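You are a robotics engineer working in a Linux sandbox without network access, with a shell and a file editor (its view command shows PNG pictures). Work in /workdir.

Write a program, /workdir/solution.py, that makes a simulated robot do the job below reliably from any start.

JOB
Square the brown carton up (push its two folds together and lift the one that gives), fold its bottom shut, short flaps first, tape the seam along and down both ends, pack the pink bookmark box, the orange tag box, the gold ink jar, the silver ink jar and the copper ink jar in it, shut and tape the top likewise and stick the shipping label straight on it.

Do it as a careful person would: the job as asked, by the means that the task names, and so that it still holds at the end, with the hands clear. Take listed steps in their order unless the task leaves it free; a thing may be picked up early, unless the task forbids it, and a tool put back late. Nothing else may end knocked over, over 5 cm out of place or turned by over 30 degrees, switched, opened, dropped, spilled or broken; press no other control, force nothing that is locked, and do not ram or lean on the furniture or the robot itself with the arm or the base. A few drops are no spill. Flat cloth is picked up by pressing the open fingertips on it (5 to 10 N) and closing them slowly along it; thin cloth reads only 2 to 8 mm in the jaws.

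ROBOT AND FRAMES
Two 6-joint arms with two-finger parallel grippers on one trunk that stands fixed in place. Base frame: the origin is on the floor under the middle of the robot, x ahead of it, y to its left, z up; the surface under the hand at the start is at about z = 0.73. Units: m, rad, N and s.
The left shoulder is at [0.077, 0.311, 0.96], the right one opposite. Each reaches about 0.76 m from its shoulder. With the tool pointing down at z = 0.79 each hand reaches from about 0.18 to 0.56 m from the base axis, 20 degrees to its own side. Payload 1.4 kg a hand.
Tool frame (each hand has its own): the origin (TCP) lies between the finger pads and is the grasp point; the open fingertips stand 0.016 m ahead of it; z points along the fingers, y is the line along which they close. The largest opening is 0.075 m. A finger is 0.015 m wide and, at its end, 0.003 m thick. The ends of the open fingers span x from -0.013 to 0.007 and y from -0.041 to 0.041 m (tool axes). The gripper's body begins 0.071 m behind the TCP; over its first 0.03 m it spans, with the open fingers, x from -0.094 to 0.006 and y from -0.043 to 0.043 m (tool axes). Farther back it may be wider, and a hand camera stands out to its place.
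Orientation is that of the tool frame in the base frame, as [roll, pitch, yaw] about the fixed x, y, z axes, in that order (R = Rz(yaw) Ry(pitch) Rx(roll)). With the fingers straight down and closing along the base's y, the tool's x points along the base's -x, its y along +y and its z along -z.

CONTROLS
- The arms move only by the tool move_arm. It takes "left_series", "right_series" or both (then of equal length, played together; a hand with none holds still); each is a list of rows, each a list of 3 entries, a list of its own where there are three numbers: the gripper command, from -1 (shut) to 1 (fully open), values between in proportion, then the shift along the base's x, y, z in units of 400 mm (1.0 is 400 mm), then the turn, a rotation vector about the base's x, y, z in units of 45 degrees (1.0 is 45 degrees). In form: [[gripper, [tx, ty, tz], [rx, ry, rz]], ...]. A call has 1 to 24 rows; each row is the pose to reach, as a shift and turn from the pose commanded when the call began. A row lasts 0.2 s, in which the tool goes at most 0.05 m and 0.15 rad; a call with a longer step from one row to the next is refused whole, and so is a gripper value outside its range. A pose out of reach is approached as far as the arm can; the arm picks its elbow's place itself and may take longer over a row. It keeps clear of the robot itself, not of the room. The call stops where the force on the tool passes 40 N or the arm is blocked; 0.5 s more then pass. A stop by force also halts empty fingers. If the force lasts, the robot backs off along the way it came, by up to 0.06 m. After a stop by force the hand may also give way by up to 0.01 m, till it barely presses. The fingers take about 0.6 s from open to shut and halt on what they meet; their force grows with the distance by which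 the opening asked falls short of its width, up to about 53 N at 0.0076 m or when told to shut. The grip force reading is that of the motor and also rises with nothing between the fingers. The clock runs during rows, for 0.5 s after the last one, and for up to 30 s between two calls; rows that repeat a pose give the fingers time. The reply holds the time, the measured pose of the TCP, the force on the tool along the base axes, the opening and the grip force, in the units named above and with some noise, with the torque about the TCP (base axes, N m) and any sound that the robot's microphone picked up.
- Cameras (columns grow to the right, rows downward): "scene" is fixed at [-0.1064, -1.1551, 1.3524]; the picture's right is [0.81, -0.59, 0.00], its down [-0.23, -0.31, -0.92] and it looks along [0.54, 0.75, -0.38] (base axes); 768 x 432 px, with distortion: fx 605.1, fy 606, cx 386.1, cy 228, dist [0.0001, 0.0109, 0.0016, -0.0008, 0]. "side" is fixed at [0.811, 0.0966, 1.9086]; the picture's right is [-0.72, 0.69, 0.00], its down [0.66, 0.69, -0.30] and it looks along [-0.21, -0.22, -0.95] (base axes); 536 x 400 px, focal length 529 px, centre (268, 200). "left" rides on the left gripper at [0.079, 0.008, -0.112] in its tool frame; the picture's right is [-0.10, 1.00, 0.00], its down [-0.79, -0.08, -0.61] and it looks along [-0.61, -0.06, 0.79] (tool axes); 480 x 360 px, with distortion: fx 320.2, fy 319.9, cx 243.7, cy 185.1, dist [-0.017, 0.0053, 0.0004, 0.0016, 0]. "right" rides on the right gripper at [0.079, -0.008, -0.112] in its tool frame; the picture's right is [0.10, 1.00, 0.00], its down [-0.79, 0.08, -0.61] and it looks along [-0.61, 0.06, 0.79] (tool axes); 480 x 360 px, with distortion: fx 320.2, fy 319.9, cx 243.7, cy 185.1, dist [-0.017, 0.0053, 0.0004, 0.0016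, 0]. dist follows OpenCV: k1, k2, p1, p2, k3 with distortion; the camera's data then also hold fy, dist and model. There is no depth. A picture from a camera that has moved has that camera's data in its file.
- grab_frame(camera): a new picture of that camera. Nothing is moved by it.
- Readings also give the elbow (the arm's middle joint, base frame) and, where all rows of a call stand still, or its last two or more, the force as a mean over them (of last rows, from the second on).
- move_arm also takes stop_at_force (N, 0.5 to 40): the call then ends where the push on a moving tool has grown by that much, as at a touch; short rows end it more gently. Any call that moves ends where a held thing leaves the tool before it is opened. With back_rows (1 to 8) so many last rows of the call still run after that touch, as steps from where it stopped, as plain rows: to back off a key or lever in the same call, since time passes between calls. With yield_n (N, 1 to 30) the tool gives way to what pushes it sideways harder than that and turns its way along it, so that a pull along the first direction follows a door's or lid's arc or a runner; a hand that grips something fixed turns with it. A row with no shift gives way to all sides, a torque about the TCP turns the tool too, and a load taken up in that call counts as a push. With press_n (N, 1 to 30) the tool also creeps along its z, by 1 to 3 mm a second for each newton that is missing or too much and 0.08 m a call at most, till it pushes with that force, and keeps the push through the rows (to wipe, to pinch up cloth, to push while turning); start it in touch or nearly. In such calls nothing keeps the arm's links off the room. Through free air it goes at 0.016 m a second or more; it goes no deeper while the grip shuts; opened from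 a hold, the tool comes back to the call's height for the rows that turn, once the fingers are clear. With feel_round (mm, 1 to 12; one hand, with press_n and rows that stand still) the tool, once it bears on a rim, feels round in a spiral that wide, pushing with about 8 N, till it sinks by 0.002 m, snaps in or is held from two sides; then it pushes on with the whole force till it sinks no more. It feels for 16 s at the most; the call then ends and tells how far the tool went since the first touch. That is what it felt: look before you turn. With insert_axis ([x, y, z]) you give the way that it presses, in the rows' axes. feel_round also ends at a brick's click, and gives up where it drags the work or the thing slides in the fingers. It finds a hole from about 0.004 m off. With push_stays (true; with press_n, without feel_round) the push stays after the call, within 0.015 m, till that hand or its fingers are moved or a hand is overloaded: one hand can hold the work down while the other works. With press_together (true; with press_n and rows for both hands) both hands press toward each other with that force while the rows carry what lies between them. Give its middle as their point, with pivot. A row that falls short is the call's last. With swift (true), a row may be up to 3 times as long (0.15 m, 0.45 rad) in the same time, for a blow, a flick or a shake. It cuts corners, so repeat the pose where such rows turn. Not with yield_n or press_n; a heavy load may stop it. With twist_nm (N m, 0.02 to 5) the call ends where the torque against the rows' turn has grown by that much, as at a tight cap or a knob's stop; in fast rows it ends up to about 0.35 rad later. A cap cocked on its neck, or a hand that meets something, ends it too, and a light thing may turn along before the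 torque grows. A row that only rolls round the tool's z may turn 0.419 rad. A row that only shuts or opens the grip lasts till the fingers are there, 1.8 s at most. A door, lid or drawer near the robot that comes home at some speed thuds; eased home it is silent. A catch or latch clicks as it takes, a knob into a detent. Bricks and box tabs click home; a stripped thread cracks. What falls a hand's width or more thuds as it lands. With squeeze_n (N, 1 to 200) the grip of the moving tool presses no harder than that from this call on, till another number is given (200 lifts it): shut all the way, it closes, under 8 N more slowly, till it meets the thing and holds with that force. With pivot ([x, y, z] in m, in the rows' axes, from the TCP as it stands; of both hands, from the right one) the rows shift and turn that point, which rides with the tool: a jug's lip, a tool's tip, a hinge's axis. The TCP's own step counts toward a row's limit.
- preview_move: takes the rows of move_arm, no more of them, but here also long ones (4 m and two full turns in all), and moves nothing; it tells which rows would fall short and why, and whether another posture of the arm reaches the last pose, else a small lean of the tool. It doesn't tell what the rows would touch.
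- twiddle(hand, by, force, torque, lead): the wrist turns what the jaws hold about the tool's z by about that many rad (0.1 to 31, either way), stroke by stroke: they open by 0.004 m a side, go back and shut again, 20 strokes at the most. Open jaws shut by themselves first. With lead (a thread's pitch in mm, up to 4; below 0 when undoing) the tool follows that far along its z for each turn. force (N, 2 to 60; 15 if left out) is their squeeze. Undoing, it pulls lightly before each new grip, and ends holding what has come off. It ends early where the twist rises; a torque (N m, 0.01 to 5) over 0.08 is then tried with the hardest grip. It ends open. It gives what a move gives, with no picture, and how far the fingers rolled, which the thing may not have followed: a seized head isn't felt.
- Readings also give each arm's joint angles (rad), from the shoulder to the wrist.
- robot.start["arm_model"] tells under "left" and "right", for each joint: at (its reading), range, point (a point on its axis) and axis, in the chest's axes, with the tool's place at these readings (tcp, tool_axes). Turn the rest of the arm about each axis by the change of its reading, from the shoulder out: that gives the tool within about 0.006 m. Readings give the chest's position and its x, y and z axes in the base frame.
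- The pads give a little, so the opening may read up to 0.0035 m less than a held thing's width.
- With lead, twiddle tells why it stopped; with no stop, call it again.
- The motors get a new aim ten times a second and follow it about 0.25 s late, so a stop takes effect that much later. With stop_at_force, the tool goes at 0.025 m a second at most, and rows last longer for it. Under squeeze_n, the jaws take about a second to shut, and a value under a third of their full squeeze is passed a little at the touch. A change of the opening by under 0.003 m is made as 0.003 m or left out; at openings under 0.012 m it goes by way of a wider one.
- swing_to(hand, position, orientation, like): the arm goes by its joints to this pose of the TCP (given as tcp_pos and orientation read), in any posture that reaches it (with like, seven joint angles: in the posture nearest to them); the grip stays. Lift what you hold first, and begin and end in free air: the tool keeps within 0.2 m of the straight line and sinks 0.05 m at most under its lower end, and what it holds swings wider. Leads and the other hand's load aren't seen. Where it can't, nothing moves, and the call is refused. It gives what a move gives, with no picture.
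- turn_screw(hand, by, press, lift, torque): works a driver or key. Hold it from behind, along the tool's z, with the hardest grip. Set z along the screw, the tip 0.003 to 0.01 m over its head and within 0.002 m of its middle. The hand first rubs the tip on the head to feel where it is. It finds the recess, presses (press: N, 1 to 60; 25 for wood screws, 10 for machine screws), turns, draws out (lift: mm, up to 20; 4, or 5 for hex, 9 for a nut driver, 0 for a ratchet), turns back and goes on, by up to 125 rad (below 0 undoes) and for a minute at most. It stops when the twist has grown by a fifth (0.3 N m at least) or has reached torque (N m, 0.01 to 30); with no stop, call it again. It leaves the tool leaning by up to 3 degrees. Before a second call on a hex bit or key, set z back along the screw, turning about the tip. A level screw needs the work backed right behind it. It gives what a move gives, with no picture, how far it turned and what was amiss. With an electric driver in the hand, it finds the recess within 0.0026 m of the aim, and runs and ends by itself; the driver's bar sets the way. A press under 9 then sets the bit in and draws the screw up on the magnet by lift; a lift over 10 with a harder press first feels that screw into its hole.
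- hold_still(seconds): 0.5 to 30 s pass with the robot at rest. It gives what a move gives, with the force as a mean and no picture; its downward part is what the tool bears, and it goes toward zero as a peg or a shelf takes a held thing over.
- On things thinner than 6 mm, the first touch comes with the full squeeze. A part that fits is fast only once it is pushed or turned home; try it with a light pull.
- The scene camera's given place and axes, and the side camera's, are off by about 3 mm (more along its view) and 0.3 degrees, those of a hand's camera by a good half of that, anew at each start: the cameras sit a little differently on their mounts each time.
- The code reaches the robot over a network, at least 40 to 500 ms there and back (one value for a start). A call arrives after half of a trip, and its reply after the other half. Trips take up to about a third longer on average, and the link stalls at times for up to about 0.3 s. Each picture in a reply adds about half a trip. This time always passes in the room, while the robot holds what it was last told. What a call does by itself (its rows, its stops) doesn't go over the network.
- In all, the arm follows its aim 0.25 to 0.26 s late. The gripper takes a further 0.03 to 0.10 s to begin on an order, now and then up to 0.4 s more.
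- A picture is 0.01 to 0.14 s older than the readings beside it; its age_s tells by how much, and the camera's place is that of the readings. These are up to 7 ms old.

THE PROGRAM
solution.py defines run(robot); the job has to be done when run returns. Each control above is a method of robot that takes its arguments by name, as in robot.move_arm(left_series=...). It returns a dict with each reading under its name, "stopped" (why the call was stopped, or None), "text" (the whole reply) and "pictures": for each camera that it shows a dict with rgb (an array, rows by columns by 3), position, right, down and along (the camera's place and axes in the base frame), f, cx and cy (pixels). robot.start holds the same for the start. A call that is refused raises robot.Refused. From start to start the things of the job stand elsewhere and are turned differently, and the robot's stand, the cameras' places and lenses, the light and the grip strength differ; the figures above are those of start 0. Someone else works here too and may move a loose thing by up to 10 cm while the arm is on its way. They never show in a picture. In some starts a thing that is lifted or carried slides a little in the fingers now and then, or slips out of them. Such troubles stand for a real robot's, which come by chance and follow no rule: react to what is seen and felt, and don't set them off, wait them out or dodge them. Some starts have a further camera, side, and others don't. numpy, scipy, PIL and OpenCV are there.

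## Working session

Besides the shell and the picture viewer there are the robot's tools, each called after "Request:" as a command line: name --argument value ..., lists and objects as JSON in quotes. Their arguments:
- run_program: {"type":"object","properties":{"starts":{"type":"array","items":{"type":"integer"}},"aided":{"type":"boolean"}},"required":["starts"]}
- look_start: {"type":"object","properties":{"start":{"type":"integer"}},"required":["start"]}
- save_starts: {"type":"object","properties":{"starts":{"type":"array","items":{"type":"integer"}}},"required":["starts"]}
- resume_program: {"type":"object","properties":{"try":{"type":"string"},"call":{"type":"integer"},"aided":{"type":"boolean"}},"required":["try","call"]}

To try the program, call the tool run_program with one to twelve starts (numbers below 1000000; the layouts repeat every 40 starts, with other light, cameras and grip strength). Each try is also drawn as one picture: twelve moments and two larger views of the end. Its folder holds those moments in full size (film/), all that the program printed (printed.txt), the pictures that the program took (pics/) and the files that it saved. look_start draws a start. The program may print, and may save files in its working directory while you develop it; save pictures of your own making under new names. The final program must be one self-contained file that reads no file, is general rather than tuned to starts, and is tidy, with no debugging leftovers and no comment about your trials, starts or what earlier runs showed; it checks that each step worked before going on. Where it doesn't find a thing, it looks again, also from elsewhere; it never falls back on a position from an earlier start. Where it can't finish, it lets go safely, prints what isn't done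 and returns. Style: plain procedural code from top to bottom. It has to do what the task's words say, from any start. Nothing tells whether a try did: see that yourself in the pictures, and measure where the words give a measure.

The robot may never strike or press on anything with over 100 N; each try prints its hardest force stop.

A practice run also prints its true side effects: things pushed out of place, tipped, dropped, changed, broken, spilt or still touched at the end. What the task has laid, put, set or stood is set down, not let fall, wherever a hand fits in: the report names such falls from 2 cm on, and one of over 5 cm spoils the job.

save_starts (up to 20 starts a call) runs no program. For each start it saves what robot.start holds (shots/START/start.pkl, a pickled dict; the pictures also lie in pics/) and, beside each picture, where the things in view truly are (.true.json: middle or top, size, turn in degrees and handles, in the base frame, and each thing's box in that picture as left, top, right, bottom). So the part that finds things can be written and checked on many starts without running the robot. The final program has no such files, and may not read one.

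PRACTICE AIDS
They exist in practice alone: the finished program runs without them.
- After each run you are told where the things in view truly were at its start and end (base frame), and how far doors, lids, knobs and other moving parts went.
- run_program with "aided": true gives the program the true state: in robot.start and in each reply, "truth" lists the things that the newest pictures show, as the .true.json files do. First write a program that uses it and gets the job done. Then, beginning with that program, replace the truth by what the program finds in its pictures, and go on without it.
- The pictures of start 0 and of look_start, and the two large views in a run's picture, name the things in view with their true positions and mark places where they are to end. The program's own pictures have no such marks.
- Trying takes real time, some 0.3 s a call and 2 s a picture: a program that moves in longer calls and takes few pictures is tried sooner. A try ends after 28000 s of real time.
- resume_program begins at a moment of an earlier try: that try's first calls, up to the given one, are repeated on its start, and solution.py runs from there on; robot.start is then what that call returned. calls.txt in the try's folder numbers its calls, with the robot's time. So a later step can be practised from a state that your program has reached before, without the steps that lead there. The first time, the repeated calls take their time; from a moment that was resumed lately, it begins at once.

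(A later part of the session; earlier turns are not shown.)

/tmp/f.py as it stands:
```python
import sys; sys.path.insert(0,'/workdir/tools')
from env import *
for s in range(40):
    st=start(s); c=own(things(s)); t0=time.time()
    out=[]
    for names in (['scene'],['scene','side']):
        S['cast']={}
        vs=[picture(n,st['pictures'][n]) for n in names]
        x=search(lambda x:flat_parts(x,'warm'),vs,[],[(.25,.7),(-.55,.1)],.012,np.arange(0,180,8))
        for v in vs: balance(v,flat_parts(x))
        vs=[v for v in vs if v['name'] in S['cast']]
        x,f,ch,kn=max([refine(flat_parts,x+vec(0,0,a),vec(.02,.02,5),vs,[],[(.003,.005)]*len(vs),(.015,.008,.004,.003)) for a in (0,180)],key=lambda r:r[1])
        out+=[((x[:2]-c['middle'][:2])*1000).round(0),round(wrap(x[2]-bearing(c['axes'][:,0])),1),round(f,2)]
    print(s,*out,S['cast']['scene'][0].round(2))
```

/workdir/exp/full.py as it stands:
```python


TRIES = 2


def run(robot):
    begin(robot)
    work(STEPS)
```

```bash
cd /workdir && wc -l src/*.py exp/common.py exp/full.py && cat m.sh && cat src/base.py
```

```text
   545 src/base.py
    69 src/carton.py
    74 src/dbg.py
   186 src/flaps.py
   177 src/gun.py
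    96 src/label.py
    70 src/main.py
   174 src/pack.py
   221 src/see.py
    90 src/square.py
   141 src/survey.py
   214 src/things.py
   107 src/turn.py
    53 exp/common.py
     8 exp/full.py
  2225 total
#!/bin/bash
cd /workdir; ./mk.sh src/base.py src/dbg.py src/carton.py exp/common.py $(for f in see things survey square turn flaps gun pack label main; do [ -f src/$f.py ] && echo src/$f.py; done) exp/$1.py
import numpy as np
import cv2
from scipy.ndimage import map_coordinates
from scipy.optimize import least_squares
from scipy.spatial.transform import Rotation

S = {}
HANDS = ('left', 'right')
OTHER = {'left': 'right', 'right': 'left'}
EX, EY, EZ = np.eye(3)
TABLE = 0.73
LOW = np.array([-2.58, -1.535, 0.035, -1.535, -1.535, -2.059])
HIGH = np.array([2.58, 2.059, 3.05, 1.535, 1.535, 2.059])
DRAG = np.radians([0.42, 1.0, 1.0, 1.0, 1.1, 0.85])
STIFF = np.array([80.0, 80.0, 80.0, 10.0, 10.0, 10.0])
TIP = np.array([0.001, 0.0, 0.016])
TIP_CORNERS = np.array([[x, y, 0.016] for x in (-0.004, 0.007) for y in (-0.002, 0.002)])


class Trouble(Exception):
    pass


# ---------------------------------------------------------------- geometry

def vec(*a):
    return np.array(a, float)


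def unit(v):
    v = np.asarray(v, float)
    return v / np.linalg.norm(v)


def heading(deg):
    return vec(np.cos(np.radians(deg)), np.sin(np.radians(deg)), 0)


def bearing(v):
    return np.degrees(np.arctan2(v[1], v[0]))


def wrap(deg, period=360):
    return (deg + period / 2) % period - period / 2


def from_rotvec(v):
    a = np.sqrt(v[0] * v[0] + v[1] * v[1] + v[2] * v[2])
    if a < 1e-12:
        return np.eye(3)
    K = np.array([[0, -v[2], v[1]], [v[2], 0, -v[0]], [-v[1], v[0], 0]]) / a
    return np.eye(3) + np.sin(a) * K + (1 - np.cos(a)) * K @ K


def rot(axis, deg):
    return from_rotvec(unit(axis) * np.radians(deg))


def turns(axis, a):
    """Rotations about base axis number axis, for an array of angles."""
    M, i, j = np.zeros(np.shape(a) + (3, 3)), (axis + 1) % 3, (axis + 2) % 3
    M[..., axis, axis] = 1
    M[..., i, i] = M[..., j, j] = np.cos(a)
    M[..., j, i], M[..., i, j] = np.sin(a), -np.sin(a)
    return M


def rotvec(R):
    return Rotation.from_matrix(R).as_rotvec()


def cross(a, b):
    return vec(a[1] * b[2] - a[2] * b[1], a[2] * b[0] - a[0] * b[2], a[0] * b[1] - a[1] * b[0])


def frame(z, x):
    z = unit(z)
    x = unit(np.asarray(x, float) - z * np.dot(x, z))
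    return np.stack([x, cross(z, x), z], 1)


def between(a, b, t):
    return a[0] + (b[0] - a[0]) * t, from_rotvec(rotvec(b[1] @ a[1].T) * t) @ a[1]


def shifted(a, by):
    return a[0] + by, a[1]


def within(outer, inner):
    return outer[0] + outer[1] @ inner[0], outer[1] @ inner[1]


def tip_at(p, R, tip=TIP):
    return np.asarray(p, float) - R @ tip, R


def touching(p, R, into):
    """The tool pose whose shut fingertips just meet a surface at p, pressing along into."""
    lead = ((TIP_CORNERS - TIP) @ (into @ R)[..., None]).max(-2)
    return p - lead * into - R @ TIP, R


# ---------------------------------------------------------------- the arms' model

def shoulder(hand):
    return vec(0.06, 0.3 if hand == 'left' else -0.3, 0.96)


def links(hand, q):
    """Elbow, wrist and tool pose of the nominal arm at these joint angles."""
    turn, upper, lower = turns(2, q[..., 0]), q[..., 1, None], q[..., 1, None] + q[..., 2, None] - 0.2402
    ahead = turn[..., 0]
    elbow = shoulder(hand) + (0.02 + 0.264 * np.sin(upper)) * ahead + 0.264 * np.cos(upper) * EZ
    wrist = elbow + 0.2522 * (np.sin(lower) * ahead + np.cos(lower) * EZ)
    link = turn @ turns(1, q[..., 1] + q[..., 2] + q[..., 3] - np.pi / 2)
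    R = (link @ turns(2, q[..., 4]) @ turns(0, q[..., 5]))[..., ::-1] * vec(-1, 1, 1)
    return elbow, wrist, wrist + 0.074 * link[..., 0] + 0.1663 * R[..., 2] + 0.044 * R[..., 0], R


def forward(hand, q):
    return links(hand, q)[2:]


def inverse(hand, p, R):
    """The joint angles of the nominal arm for a tool pose; the elbow comes out beyond straight where it is too far."""
    x, z = R[..., 0], R[..., 2]
    w = p - 0.1663 * z - 0.044 * x - shoulder(hand)
    q1 = np.arctan2(w[..., 1], w[..., 0])
    turn = turns(2, q1)
    q5 = np.arcsin(np.clip((z * turn[..., 1]).sum(-1), -1, 1))
    pitch = (np.arctan2(-z[..., 2], (z * turn[..., 0]).sum(-1)) + 2) % (2 * np.pi) - 2
    link = turn @ turns(1, pitch) @ turns(2, q5)
    q6 = np.arctan2((x * link[..., 1]).sum(-1), -(x * link[..., 2]).sum(-1))
    r, h = np.hypot(w[..., 0], w[..., 1]) - 0.02 - 0.074 * np.cos(pitch), w[..., 2] + 0.074 * np.sin(pitch)
    c = (r * r + h * h - 0.264 ** 2 - 0.2522 ** 2) / (2 * 0.264 * 0.2522)
    bend = np.where(c < 1, np.arccos(np.clip(c, -1, 1)), 1 - c)
    q2 = np.arctan2(r, h) - np.arctan2(0.2522 * np.sin(bend), 0.264 + 0.2522 * np.cos(bend))
    q3 = bend + 0.2402
    return np.stack([q1, q2, q3, pitch - (q2 + q3 - np.pi / 2), q5, q6], -1)


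def true_pose(hand, q, fault=None):
    """Where the tool really is at these joint readings, given the arm's joint offsets and the shift and tilt of its base."""
    fault = S['fault'][hand] if fault is None else fault
    p, R = forward(hand, q + fault[:6])
    B = from_rotvec(vec(fault[9], fault[10], 0))
    return shoulder(hand) + (p - shoulder(hand)) @ B.T + fault[6:9], B @ R


def joints(hand, p, R):
    """The joint readings that bring the tool to a true pose."""
    fault = S['fault'][hand]
    B = from_rotvec(vec(-fault[9], -fault[10], 0))
    return inverse(hand, shoulder(hand) + (p - fault[6:9] - shoulder(hand)) @ B.T, B @ R) - fault[:6]


def strain(hand, q, force, point):
    """How far the soft joints must be led for a point of the tool to push with this force."""
    p, R = forward(hand, q + np.vstack([np.zeros(6), np.eye(6) * 1e-4]))
    tips = p + R @ point
    return (tips[1:] - tips[0]) @ force / 1e-4 / STIFF


def slack(q):
    """How far the joints stay from their ends (rad); below 0 they are out of range."""
    return np.minimum(np.minimum(q - LOW, HIGH - q).min(-1), q[..., 2] - 0.45)


def room(hand, p, R):
    return slack(joints(hand, p, R))


def read_pose(hand, reply=None):
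    r = reply or S['last']
    return vec(*r[hand + '_tcp_pos']), Rotation.from_euler('xyz', r[hand + '_orientation']).as_matrix()


def read_joints(hand):
    return inverse(hand, *read_pose(hand))


def pose(hand):
    return true_pose(hand, read_joints(hand))


def goal(hand):
    return true_pose(hand, S['want'][hand])


def tip(hand):
    p, R = pose(hand)
    return p + R @ S['point'][hand]


def lag(hand):
    p, R = goal(hand)
    return np.linalg.norm(tip(hand) - p - R @ S['point'][hand])


def width(hand):
    return S['last'][hand + '_gripper_width']


# ---------------------------------------------------------------- moving

def begin(robot):
    S.update(robot=robot, last=robot.start, things={}, at={}, maybe=[], taken={}, packed=[], heard='', cast={}, nudge={}, fixed=[name for name in robot.start['pictures'] if name not in HANDS])
    for key in ('aim', 'want'):
        S[key] = {h: read_joints(h) for h in HANDS}
    for key, n in (('fault', 11), ('way', 6), ('trim', 6), ('push', 3), ('load', 4), ('held', (0, 4))):
        S[key] = {h: np.zeros(n) for h in HANDS}
    S['grip'] = {h: 1.0 for h in HANDS}
    S['point'] = {h: TIP for h in HANDS}


def steps(a, b, step, turn):
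    return max(1, int(np.ceil(max(np.linalg.norm(b[0] - a[0]) / step, np.linalg.norm(rotvec(b[1] @ a[1].T)) / turn))))


def play(plan, **options):
    """Runs equally long lists of (joint angles, push) for one hand or both, leading each joint by its friction and load."""
    aims = {}
    for h, path in plan.items():
        if min(slack(q) for q, _ in path) < 0.02:
            raise Trouble('a pose is out of the %s arm\'s reach' % h)
    for h, path in plan.items():
        aims[h] = [forward(h, S['aim'][h])]
        for q, push in path:
            S['way'][h] = np.clip(S['way'][h] + (q - S['want'][h]) / 0.005, -1, 1)
            S['trim'][h] = S['trim'][h] * np.exp(-np.abs(q - S['want'][h]).max() / 0.6)
            lead = DRAG * S['way'][h] + S['trim'][h]
            lead += strain(h, q, push, S['point'][h]) + strain(h, q, S['load'][h][3] * EZ, S['load'][h][:3])
            aims[h].append(forward(h, np.clip(q + lead, np.maximum(LOW + 0.01, vec(-9, -9, 0.3, -9, -9, -9)), HIGH - 0.01)))
            S['want'][h], S['push'][h] = q, push
    rows = []
    for i in range(len(path)):
        n = max(steps(a[i], a[i + 1], 0.049, 0.147) for a in aims.values())
        rows += [{h: between(a[i], a[i + 1], (k + 1) / n) for h, a in aims.items()} for k in range(n)]
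    for i in range(0, len(rows), 24):
        series = {}
        for h in plan:
            p0, R0 = forward(h, S['aim'][h])
            series[h + '_series'] = [[float(S['grip'][h]), ((row[h][0] - p0) / 0.4).tolist(), (rotvec(row[h][1] @ R0.T) / (np.pi / 4)).tolist()]
                                     for row in rows[i:i + 24]]
            S['aim'][h] = inverse(h, *rows[i:i + 24][-1][h])
        reply = S['last'] = S['robot'].move_arm(**series, **options)
        trace(reply, plan)
        S['heard'] += str(reply.get('heard'))
        if reply['stopped'] or 'out of reach' in reply['text']:
            for h in plan:
                S['aim'][h], S['want'][h] = read_joints(h), read_joints(h)
                for key in ('way', 'trim', 'push'):
                    S[key][h] = S[key][h] * 0
            return False
    return True


def move(step=0.03, turn=0.12, rest=1, options=None, **ways):
    """Moves one hand or both along straight lines through lists of (place, axes) or (place, axes, push); two lists go together."""
    count, plan = max(len(w) for w in ways.values()), {h: [] for h in ways}
    for h, way in ways.items():
        way = [goal(h) + (S['push'][h],)] + list(way) + [way[-1]] * (count - len(way))
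        for i in range(count):
            way[i + 1] = (tuple(way[i + 1]) + way[i][2:])[:3]
        ways[h] = way
    for i in range(count):
        n = max(max(steps(w[i], w[i + 1], step, turn), int(np.ceil(np.linalg.norm(w[i + 1][2] - w[i][2]) / 2))) for w in ways.values())
        for h, w in ways.items():
            plan[h] += [(joints(h, *between(w[i], w[i + 1], t)), w[i][2] + (w[i + 1][2] - w[i][2]) * t) for t in np.arange(1, n + 1) / n]
    return play({h: path + path[-1:] * rest for h, path in plan.items()}, **(options or {}))


def go(hand, *poses, **kw):
    return move(**{hand: poses}, **kw)


def must(done, what):
    if not done:
        raise Trouble(what)


def push(**forces):
    return move(**{h: [goal(h) + (f,)] for h, f in forces.items()})


def stay(*hands, rows=2, **options):
    return play({h: [(S['want'][h], S['push'][h])] * rows for h in hands}, **options)


def settle(*hands, tol=0.0015, tries=3):
    """Leads the joints of hands in free air on till they stand where they are wanted."""
    for _ in range(tries):
        off = [h for h in hands if lag(h) > tol]
        if not off:
            return
        for h in off:
            miss = S['want'][h] - read_joints(h)
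            miss[np.abs(miss) < 0.002] = 0
            way = S['way'][h]
            S['trim'][h] = np.clip(S['trim'][h] + 0.8 * miss * np.abs(way), -0.12, 0.12)
            S['way'][h] = np.where(miss == 0, way, np.sign(miss) * np.where(way * miss > 0, 1, 0.7))
        stay(*off)


def open_to(hand, opening):
    """Sets the opening that the fingers take with the next move."""
    S['grip'][hand] = np.clip(opening / 0.0375 - 1, -1, 1)


def grip(hand, opening, rows=3, **options):
    open_to(hand, opening)
    stay(hand, rows=rows, **options)
    return width(hand)


# ---------------------------------------------------------------- planning

def box(middle, axes, half):
    return np.asarray(middle, float), axes, np.asarray(half, float)


def obstacles(*but):
    """The table, the robot's trunk and the known things as boxes, without those named."""
    fixed = [box([0.7, 0, TABLE - 0.2], np.eye(3), [0.55, 2, 0.2]), box([-0.12, 0, 0.59], np.eye(3), [0.3, 0.42, 0.3]),
             box([-0.19, 0, 0.9], np.eye(3), [0.3, 0.35, 0.1])]
    return fixed + [b for name, boxes in S['things'].items() if name not in but for b in boxes]


def hand_shape(hand, opening=None):
    """Balls that cover a hand and what it holds: tool x, y, z, radius and the gap that each should keep."""
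    half = ((S['grip'][hand] + 1) * 0.0375 if opening is None else opening) / 2
    balls = []
    for d in np.arange(0.012, 0.088, 0.005):
        thick = 0.002 + 0.176 * d + 0.18 * max(0, d - 0.025)
        balls += [[x, y, 0.016 - d, 0, 0.13 * d] for x in (0.007, -0.004 - 0.9 * d) for y in (-half - thick, half + thick)]
    balls += [[0.002 - 0.45 * d, side * (half + 0.36 * d - 0.012), 0.016 - d, 0.01, 0.008] for d in (0.05, 0.072) for side in (-1, 1)]
    balls += [[x, y, -0.086, 0.016, 0.012] for x in (-0.08, -0.056, -0.032, -0.008) for y in (-0.03, 0, 0.03)]
    balls += [[0.079, 0, -0.115, 0.02, 0.012], [0.05, 0, -0.125, 0.01, 0.012], [0.02, 0, -0.13, 0.012, 0.012]]
    balls += [[-0.044, 0, z, 0.036, 0.015] for z in (-0.125, -0.166, -0.2)]
    return np.vstack([balls, np.c_[S['held'][hand], np.full(len(S['held'][hand]), 0.012)]])


def arm_balls(hand, q, shape):
    """The middles of the balls of a hand and its arm at joint readings q, with their radii and gaps."""
    p, R = true_pose(hand, q)
    q = q + S['fault'][hand][:6]
    elbow, wrist = links(hand, q)[:2]
    link = turns(2, q[..., 0]) @ turns(1, q[..., 1] + q[..., 2] + q[..., 3] - np.pi / 2)
    motor = [wrist + link @ vec(x, 0, z) for x, z in ((0.074, 0.052), (0.074, 0.084), (0.035, 0.03))]
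    arm = np.stack(motor + [wrist + (elbow - wrist) * t for t in (0, 0.25, 0.5, 0.75, 1)] + [elbow + (shoulder(hand) - elbow) * t for t in (0.2, 0.4)], -2)
    middles = np.concatenate([p[..., None, :] + shape[:, :3] @ R.swapaxes(-1, -2), arm], -2)
    return middles, np.r_[shape[:, 3], [0.033] * 3, [0.045] * 4, [0.06, 0.06, 0.05]], np.r_[shape[:, 4], [0.02] * 10]


def gaps(middles, boxes):
    """The distance of points from the nearest box; below 0 inside."""
    flat, best = middles.reshape(-1, 3).astype(np.float32), np.inf
    for middle, axes, half in boxes:
        d = np.abs(flat @ axes.astype(np.float32) - (middle @ axes).astype(np.float32)) - half.astype(np.float32)
        outside = np.maximum(d, 0)
        best = np.minimum(best, np.sqrt(np.einsum('ij,ij->i', outside, outside)) + np.minimum(np.maximum(np.maximum(d[:, 0], d[:, 1]), d[:, 2]), 0))
    return best.reshape(middles.shape[:-1])


def apart(middles, hand, q):
    """The distance of points from an arm that stands at q."""
    others, radii, _ = arm_balls(hand, q, hand_shape(hand))
    keep = np.r_[np.arange(0, 64, 7), np.arange(64, len(radii))]
    d = np.sqrt(np.maximum((middles ** 2).sum(-1)[..., None] - 2 * middles @ others[keep].T + (others[keep] ** 2).sum(-1), 0))
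    return (d - np.maximum(radii[keep], 0.012)).min(-1)


def crowding(hand, q, other):
    """The least distance from the axis of one hand to that of the other arm; the robot stops where it falls to about 0.12."""
    lines = []
    for h, angles in ((hand, q), (OTHER[hand], other)):
        elbow, wrist, p, R = links(h, angles)
        lines.append([np.stack([p, p + R @ vec(-0.044, 0, -0.086), p + R @ vec(-0.044, 0, -0.166)], -2)[..., None, :],
                      np.stack([elbow + (end - elbow) * t for end in (wrist, shoulder(h)) for t in np.arange(0, 0.9, 0.2)], -2)[..., None, :, :]])
    return np.minimum(*[np.linalg.norm(a[0] - b[1], axis=-1).min((-2, -1)) for a, b in (lines, lines[::-1])])


def give(hand, p, R, force):
    """About how far the soft wrist gives when the tool pushes with a force."""
    lever = p - links(hand, joints(hand, p, R))[1]
    return np.linalg.norm(np.cross(lever, force), axis=-1) * np.linalg.norm(lever, axis=-1) / STIFF[3]


def tool_axes():
    """Orientations of the tool all over the lower half of the sphere."""
    if 'axes' not in S:
        S['axes'] = np.array([rot(heading(az + 90), -tilt) @ frame(-EZ, heading(spin))
                              for tilt in range(0, 91, 10) for az in np.linspace(0, 360, int(24 * np.sin(np.radians(tilt))) + 1, endpoint=False)
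                              for spin in range(0, 360, 20)])
    return S['axes']


def pose_costs(hand, p, R, boxes, other=None, opening=None, soft=()):
    """What speaks against each of many tool poses: joints near their ends, boxes and the other arm too near.
    The fingers' ends may touch the soft boxes."""
    q = joints(hand, p, R)
    free = slack(q)
    cost, ok = np.full(len(q), np.inf), free > 0.08
    if ok.any():
        middles, radii, gap = arm_balls(hand, q[ok], hand_shape(hand, opening))
        d = gaps(middles, boxes)
        if len(soft):
            d[:, 12:] = np.minimum(d[:, 12:], gaps(middles[:, 12:], soft) + 0.003)
        wrist = np.linalg.norm((middles[:, -7] - shoulder(hand))[:, :2], axis=1)
        cost[ok] = (np.maximum(0.45 - free[ok], 0) / 0.25) ** 2 + (np.maximum(0.16 - wrist, 0) / 0.03) ** 2
        if other is not None:
            d = np.minimum(d, apart(middles, OTHER[hand], other) - 0.01)
            cost[ok] += (np.maximum(0.16 - crowding(hand, q[ok], other), 0) / 0.01) ** 2
        clear = ((d - radii) / gap).min(-1)
        cost[ok] += (np.maximum(1.3 - clear, 0) / 0.6) ** 2 + (np.maximum(0.5 - clear, 0) / 0.12) ** 2
    return cost


def touches(at, into, **more):
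    """A stage at which the shut fingertips meet a surface."""
    return dict(poses=touching(at, tool_axes(), into), opening=0, **more)


def pinches(at, normal, opening, **more):
    """A stage at which the fingers close along a normal."""
    first = frame(cross(normal, vec(0.3, 0.2, 1)), normal)[:, [1, 0, 2]] * vec(-1, 1, 1)
    R = np.array([rot(normal, a) @ first * flip for a in range(0, 360, 5) for flip in (vec(1, 1, 1), vec(-1, -1, 1))])
    return dict(poses=(np.tile(at, (len(R), 1)), R), opening=opening, **more)


def plan(hand, stages):
    """Picks a tool pose for each stage, so that the hand keeps clear and turns little.
    A stage holds poses, opening and boxes, and perhaps soft (boxes), other (the other arm's joints),
    off (a shift that the tool must be able to make), turn (which it should follow from the stage before) and force (with which it is to push)."""
    layers = []
    for stage in stages:
        p, R = stage['poses']
        cost = (give(hand, p, R, stage.get('force', np.zeros(3))) / 0.02) ** 2
        for at in [p] + ([p + stage['off']] if 'off' in stage else []):
            cost = cost + pose_costs(hand, at, R, stage['boxes'], stage.get('other'), stage['opening'], stage.get('soft', ()))
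        keep = np.argsort(cost)[:500]
        keep = keep[cost[keep] < 60]
        if not len(keep):
            return None, np.inf
        total, came = cost[keep], None
        if layers:
            before, sofar, _ = layers[-1]
            turned = stage.get('turn', np.eye(3)) @ before[1]
            swing = np.arccos(np.clip((R[keep].reshape(-1, 9) @ turned.reshape(-1, 9).T - 1) / 2, -1, 1))
            options = sofar + (swing / 0.5) ** 2 + 0.6 * swing + 100 * (swing > 0.9)
            came, total = options.argmin(1), total + options.min(1)
        layers.append(((p[keep], R[keep]), total, came))
    k, poses = layers[-1][1].argmin(), []
    cost = layers[-1][1][k]
    for (p, R), _, came in layers[::-1]:
        poses.insert(0, (p[k], R[k]))
        k = k if came is None else came[k]
    return poses, cost


def easiest(hand, ways, boxes, opening=None):
    """Of (extra cost, list of poses), the list that the arm can follow most easily, with its cost."""
    costs = [extra + pose_costs(hand, np.array([p[0] for p in way]), np.array([p[1] for p in way]), boxes, None, opening).max() for extra, way in ways]
    return ways[int(np.argmin(costs))][1], min(costs)


def joint_line(corners, step):
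    path = [corners[0][None]]
    for a, b in zip(corners, corners[1:]):
        n = int(np.abs(b - a).max() / step) + 1
        path.append(a + (b - a) * np.arange(1, n + 1)[:, None] / n)
    return np.vstack(path)


def travel(hand, target, boxes=None):
    """Takes a hand by its joints to a pose, on a way that keeps clear of the boxes and of the other arm."""
    boxes, shape = obstacles() if boxes is None else boxes, hand_shape(hand)
    shape = np.vstack([shape, np.r_[TIP, 0.008, 0]])

    def clearance(q):
        (middles, radii, _), other = arm_balls(hand, q, shape), S['want'][OTHER[hand]]
        return np.minimum((np.minimum(gaps(middles, boxes), apart(middles, OTHER[hand], other) - 0.01) - radii).min(-1), crowding(hand, q, other) - 0.125)

    q0, q1 = S['want'][hand], joints(hand, *target)
    ends = np.maximum(clearance(np.array([q0, q1])), 0.004)
    ways, chance = [[q0, q1]], np.random.default_rng(0)
    for k in range(300):
        lift = [vec(0, -chance.uniform(0, 0.25 + k / 300), 0, 0, 0, 0) + chance.normal(0, 0.04 + k / 900, 6) for _ in range(2)]
        t = chance.uniform(0, 0.4, 2) * (k % 2)
        ways.append([q0, q0 + (q1 - q0) * t[0] + lift[0], q1 + (q0 - q1) * t[1] + lift[1], q1])
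    best = -np.inf, None
    for way in sorted(ways, key=lambda w: np.abs(np.diff(w, axis=0)).max(1).sum()):
        q = joint_line(way, 0.04)[1:]
        if slack(q).min() < min(0.08, slack(q0), slack(q1)):
            continue
        need = np.minimum(0.03, np.minimum(ends[0] - 0.003 + 0.06 * np.abs(q - q0).max(1), ends[1] - 0.003 + 0.06 * np.abs(q - q1).max(1)))
        best = max(best, ((clearance(q) - need).min(), way), key=lambda b: b[0])
        if best[0] >= 0:
            break
    log('travel', hand, round(best[0], 3), ends.round(3))
    if best[0] < -0.02:
        raise Trouble('the %s arm finds no free way' % hand)
    if not play({hand: [(q, np.zeros(3)) for q in joint_line(best[1], 0.1)[1:]] + [(q1, np.zeros(3))]}):
        raise Trouble('the %s arm was stopped on its way' % hand)


def let_off(hand):
    """Notes that a hand holds nothing."""
    S['held'][hand], S['load'][hand] = np.zeros((0, 4)), np.zeros(4)
    S['taken'].pop(hand, None)


def withdraw(hand, by):
    """Shifts the fingertips, leaning the tool as far as the arm needs to get there."""
    p, R = goal(hand)
    axis = cross(p - shoulder(hand), EZ)
    poses = [tip_at(p + R @ TIP + by, rot(axis, lean) @ R) for lean in (0, 6, -6, 12, -12, 18, 26, 34)]
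    go(hand, max(poses, key=lambda pose: min(room(hand, *pose), 0.15)) + (np.zeros(3),))


def park(hand):
    way = heading(10 if hand == 'left' else -25)
    travel(hand, tip_at(shoulder(hand) + 0.33 * way + 0.03 * EZ, frame(0.5 * way - EZ, -way)))


def camera_mount(hand):
    """The hand camera's place and its axes (right, down, along) in the tool frame."""
    s = 1 if hand == 'left' else -1
    right, along = vec(-0.10 * s, 1, 0), unit(vec(-0.61, -0.06 * s, 0.79))
    right = unit(right - along * (right @ along))
    return vec(0.079, 0.008 * s, -0.112), np.stack([right, cross(along, right), along], 1)


def aim_camera(hand, target, toward, distance):
    """Brings a hand's camera to look at a target, as nearly along toward as the arm allows."""
    at, axes = camera_mount(hand)
    sight = unit(axes @ vec(0, -0.22, 1))
    R = np.concatenate([tool_axes()] * 3)
    far = distance * np.repeat([1, 0.85, 1.2], len(tool_axes()))
    p = target - far[:, None] * (R @ sight) - R @ at
    cost = pose_costs(hand, p, R, obstacles(), S['want'][OTHER[hand]], 0.075) + 12 * (1 - R @ sight @ unit(toward)) + np.abs(far / distance - 1) * 2
    i = cost.argmin()
    log('aim', hand, cost[i].round(1), (R[i] @ sight).round(2), far[i])
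    travel(hand, (p[i], R[i]))
```

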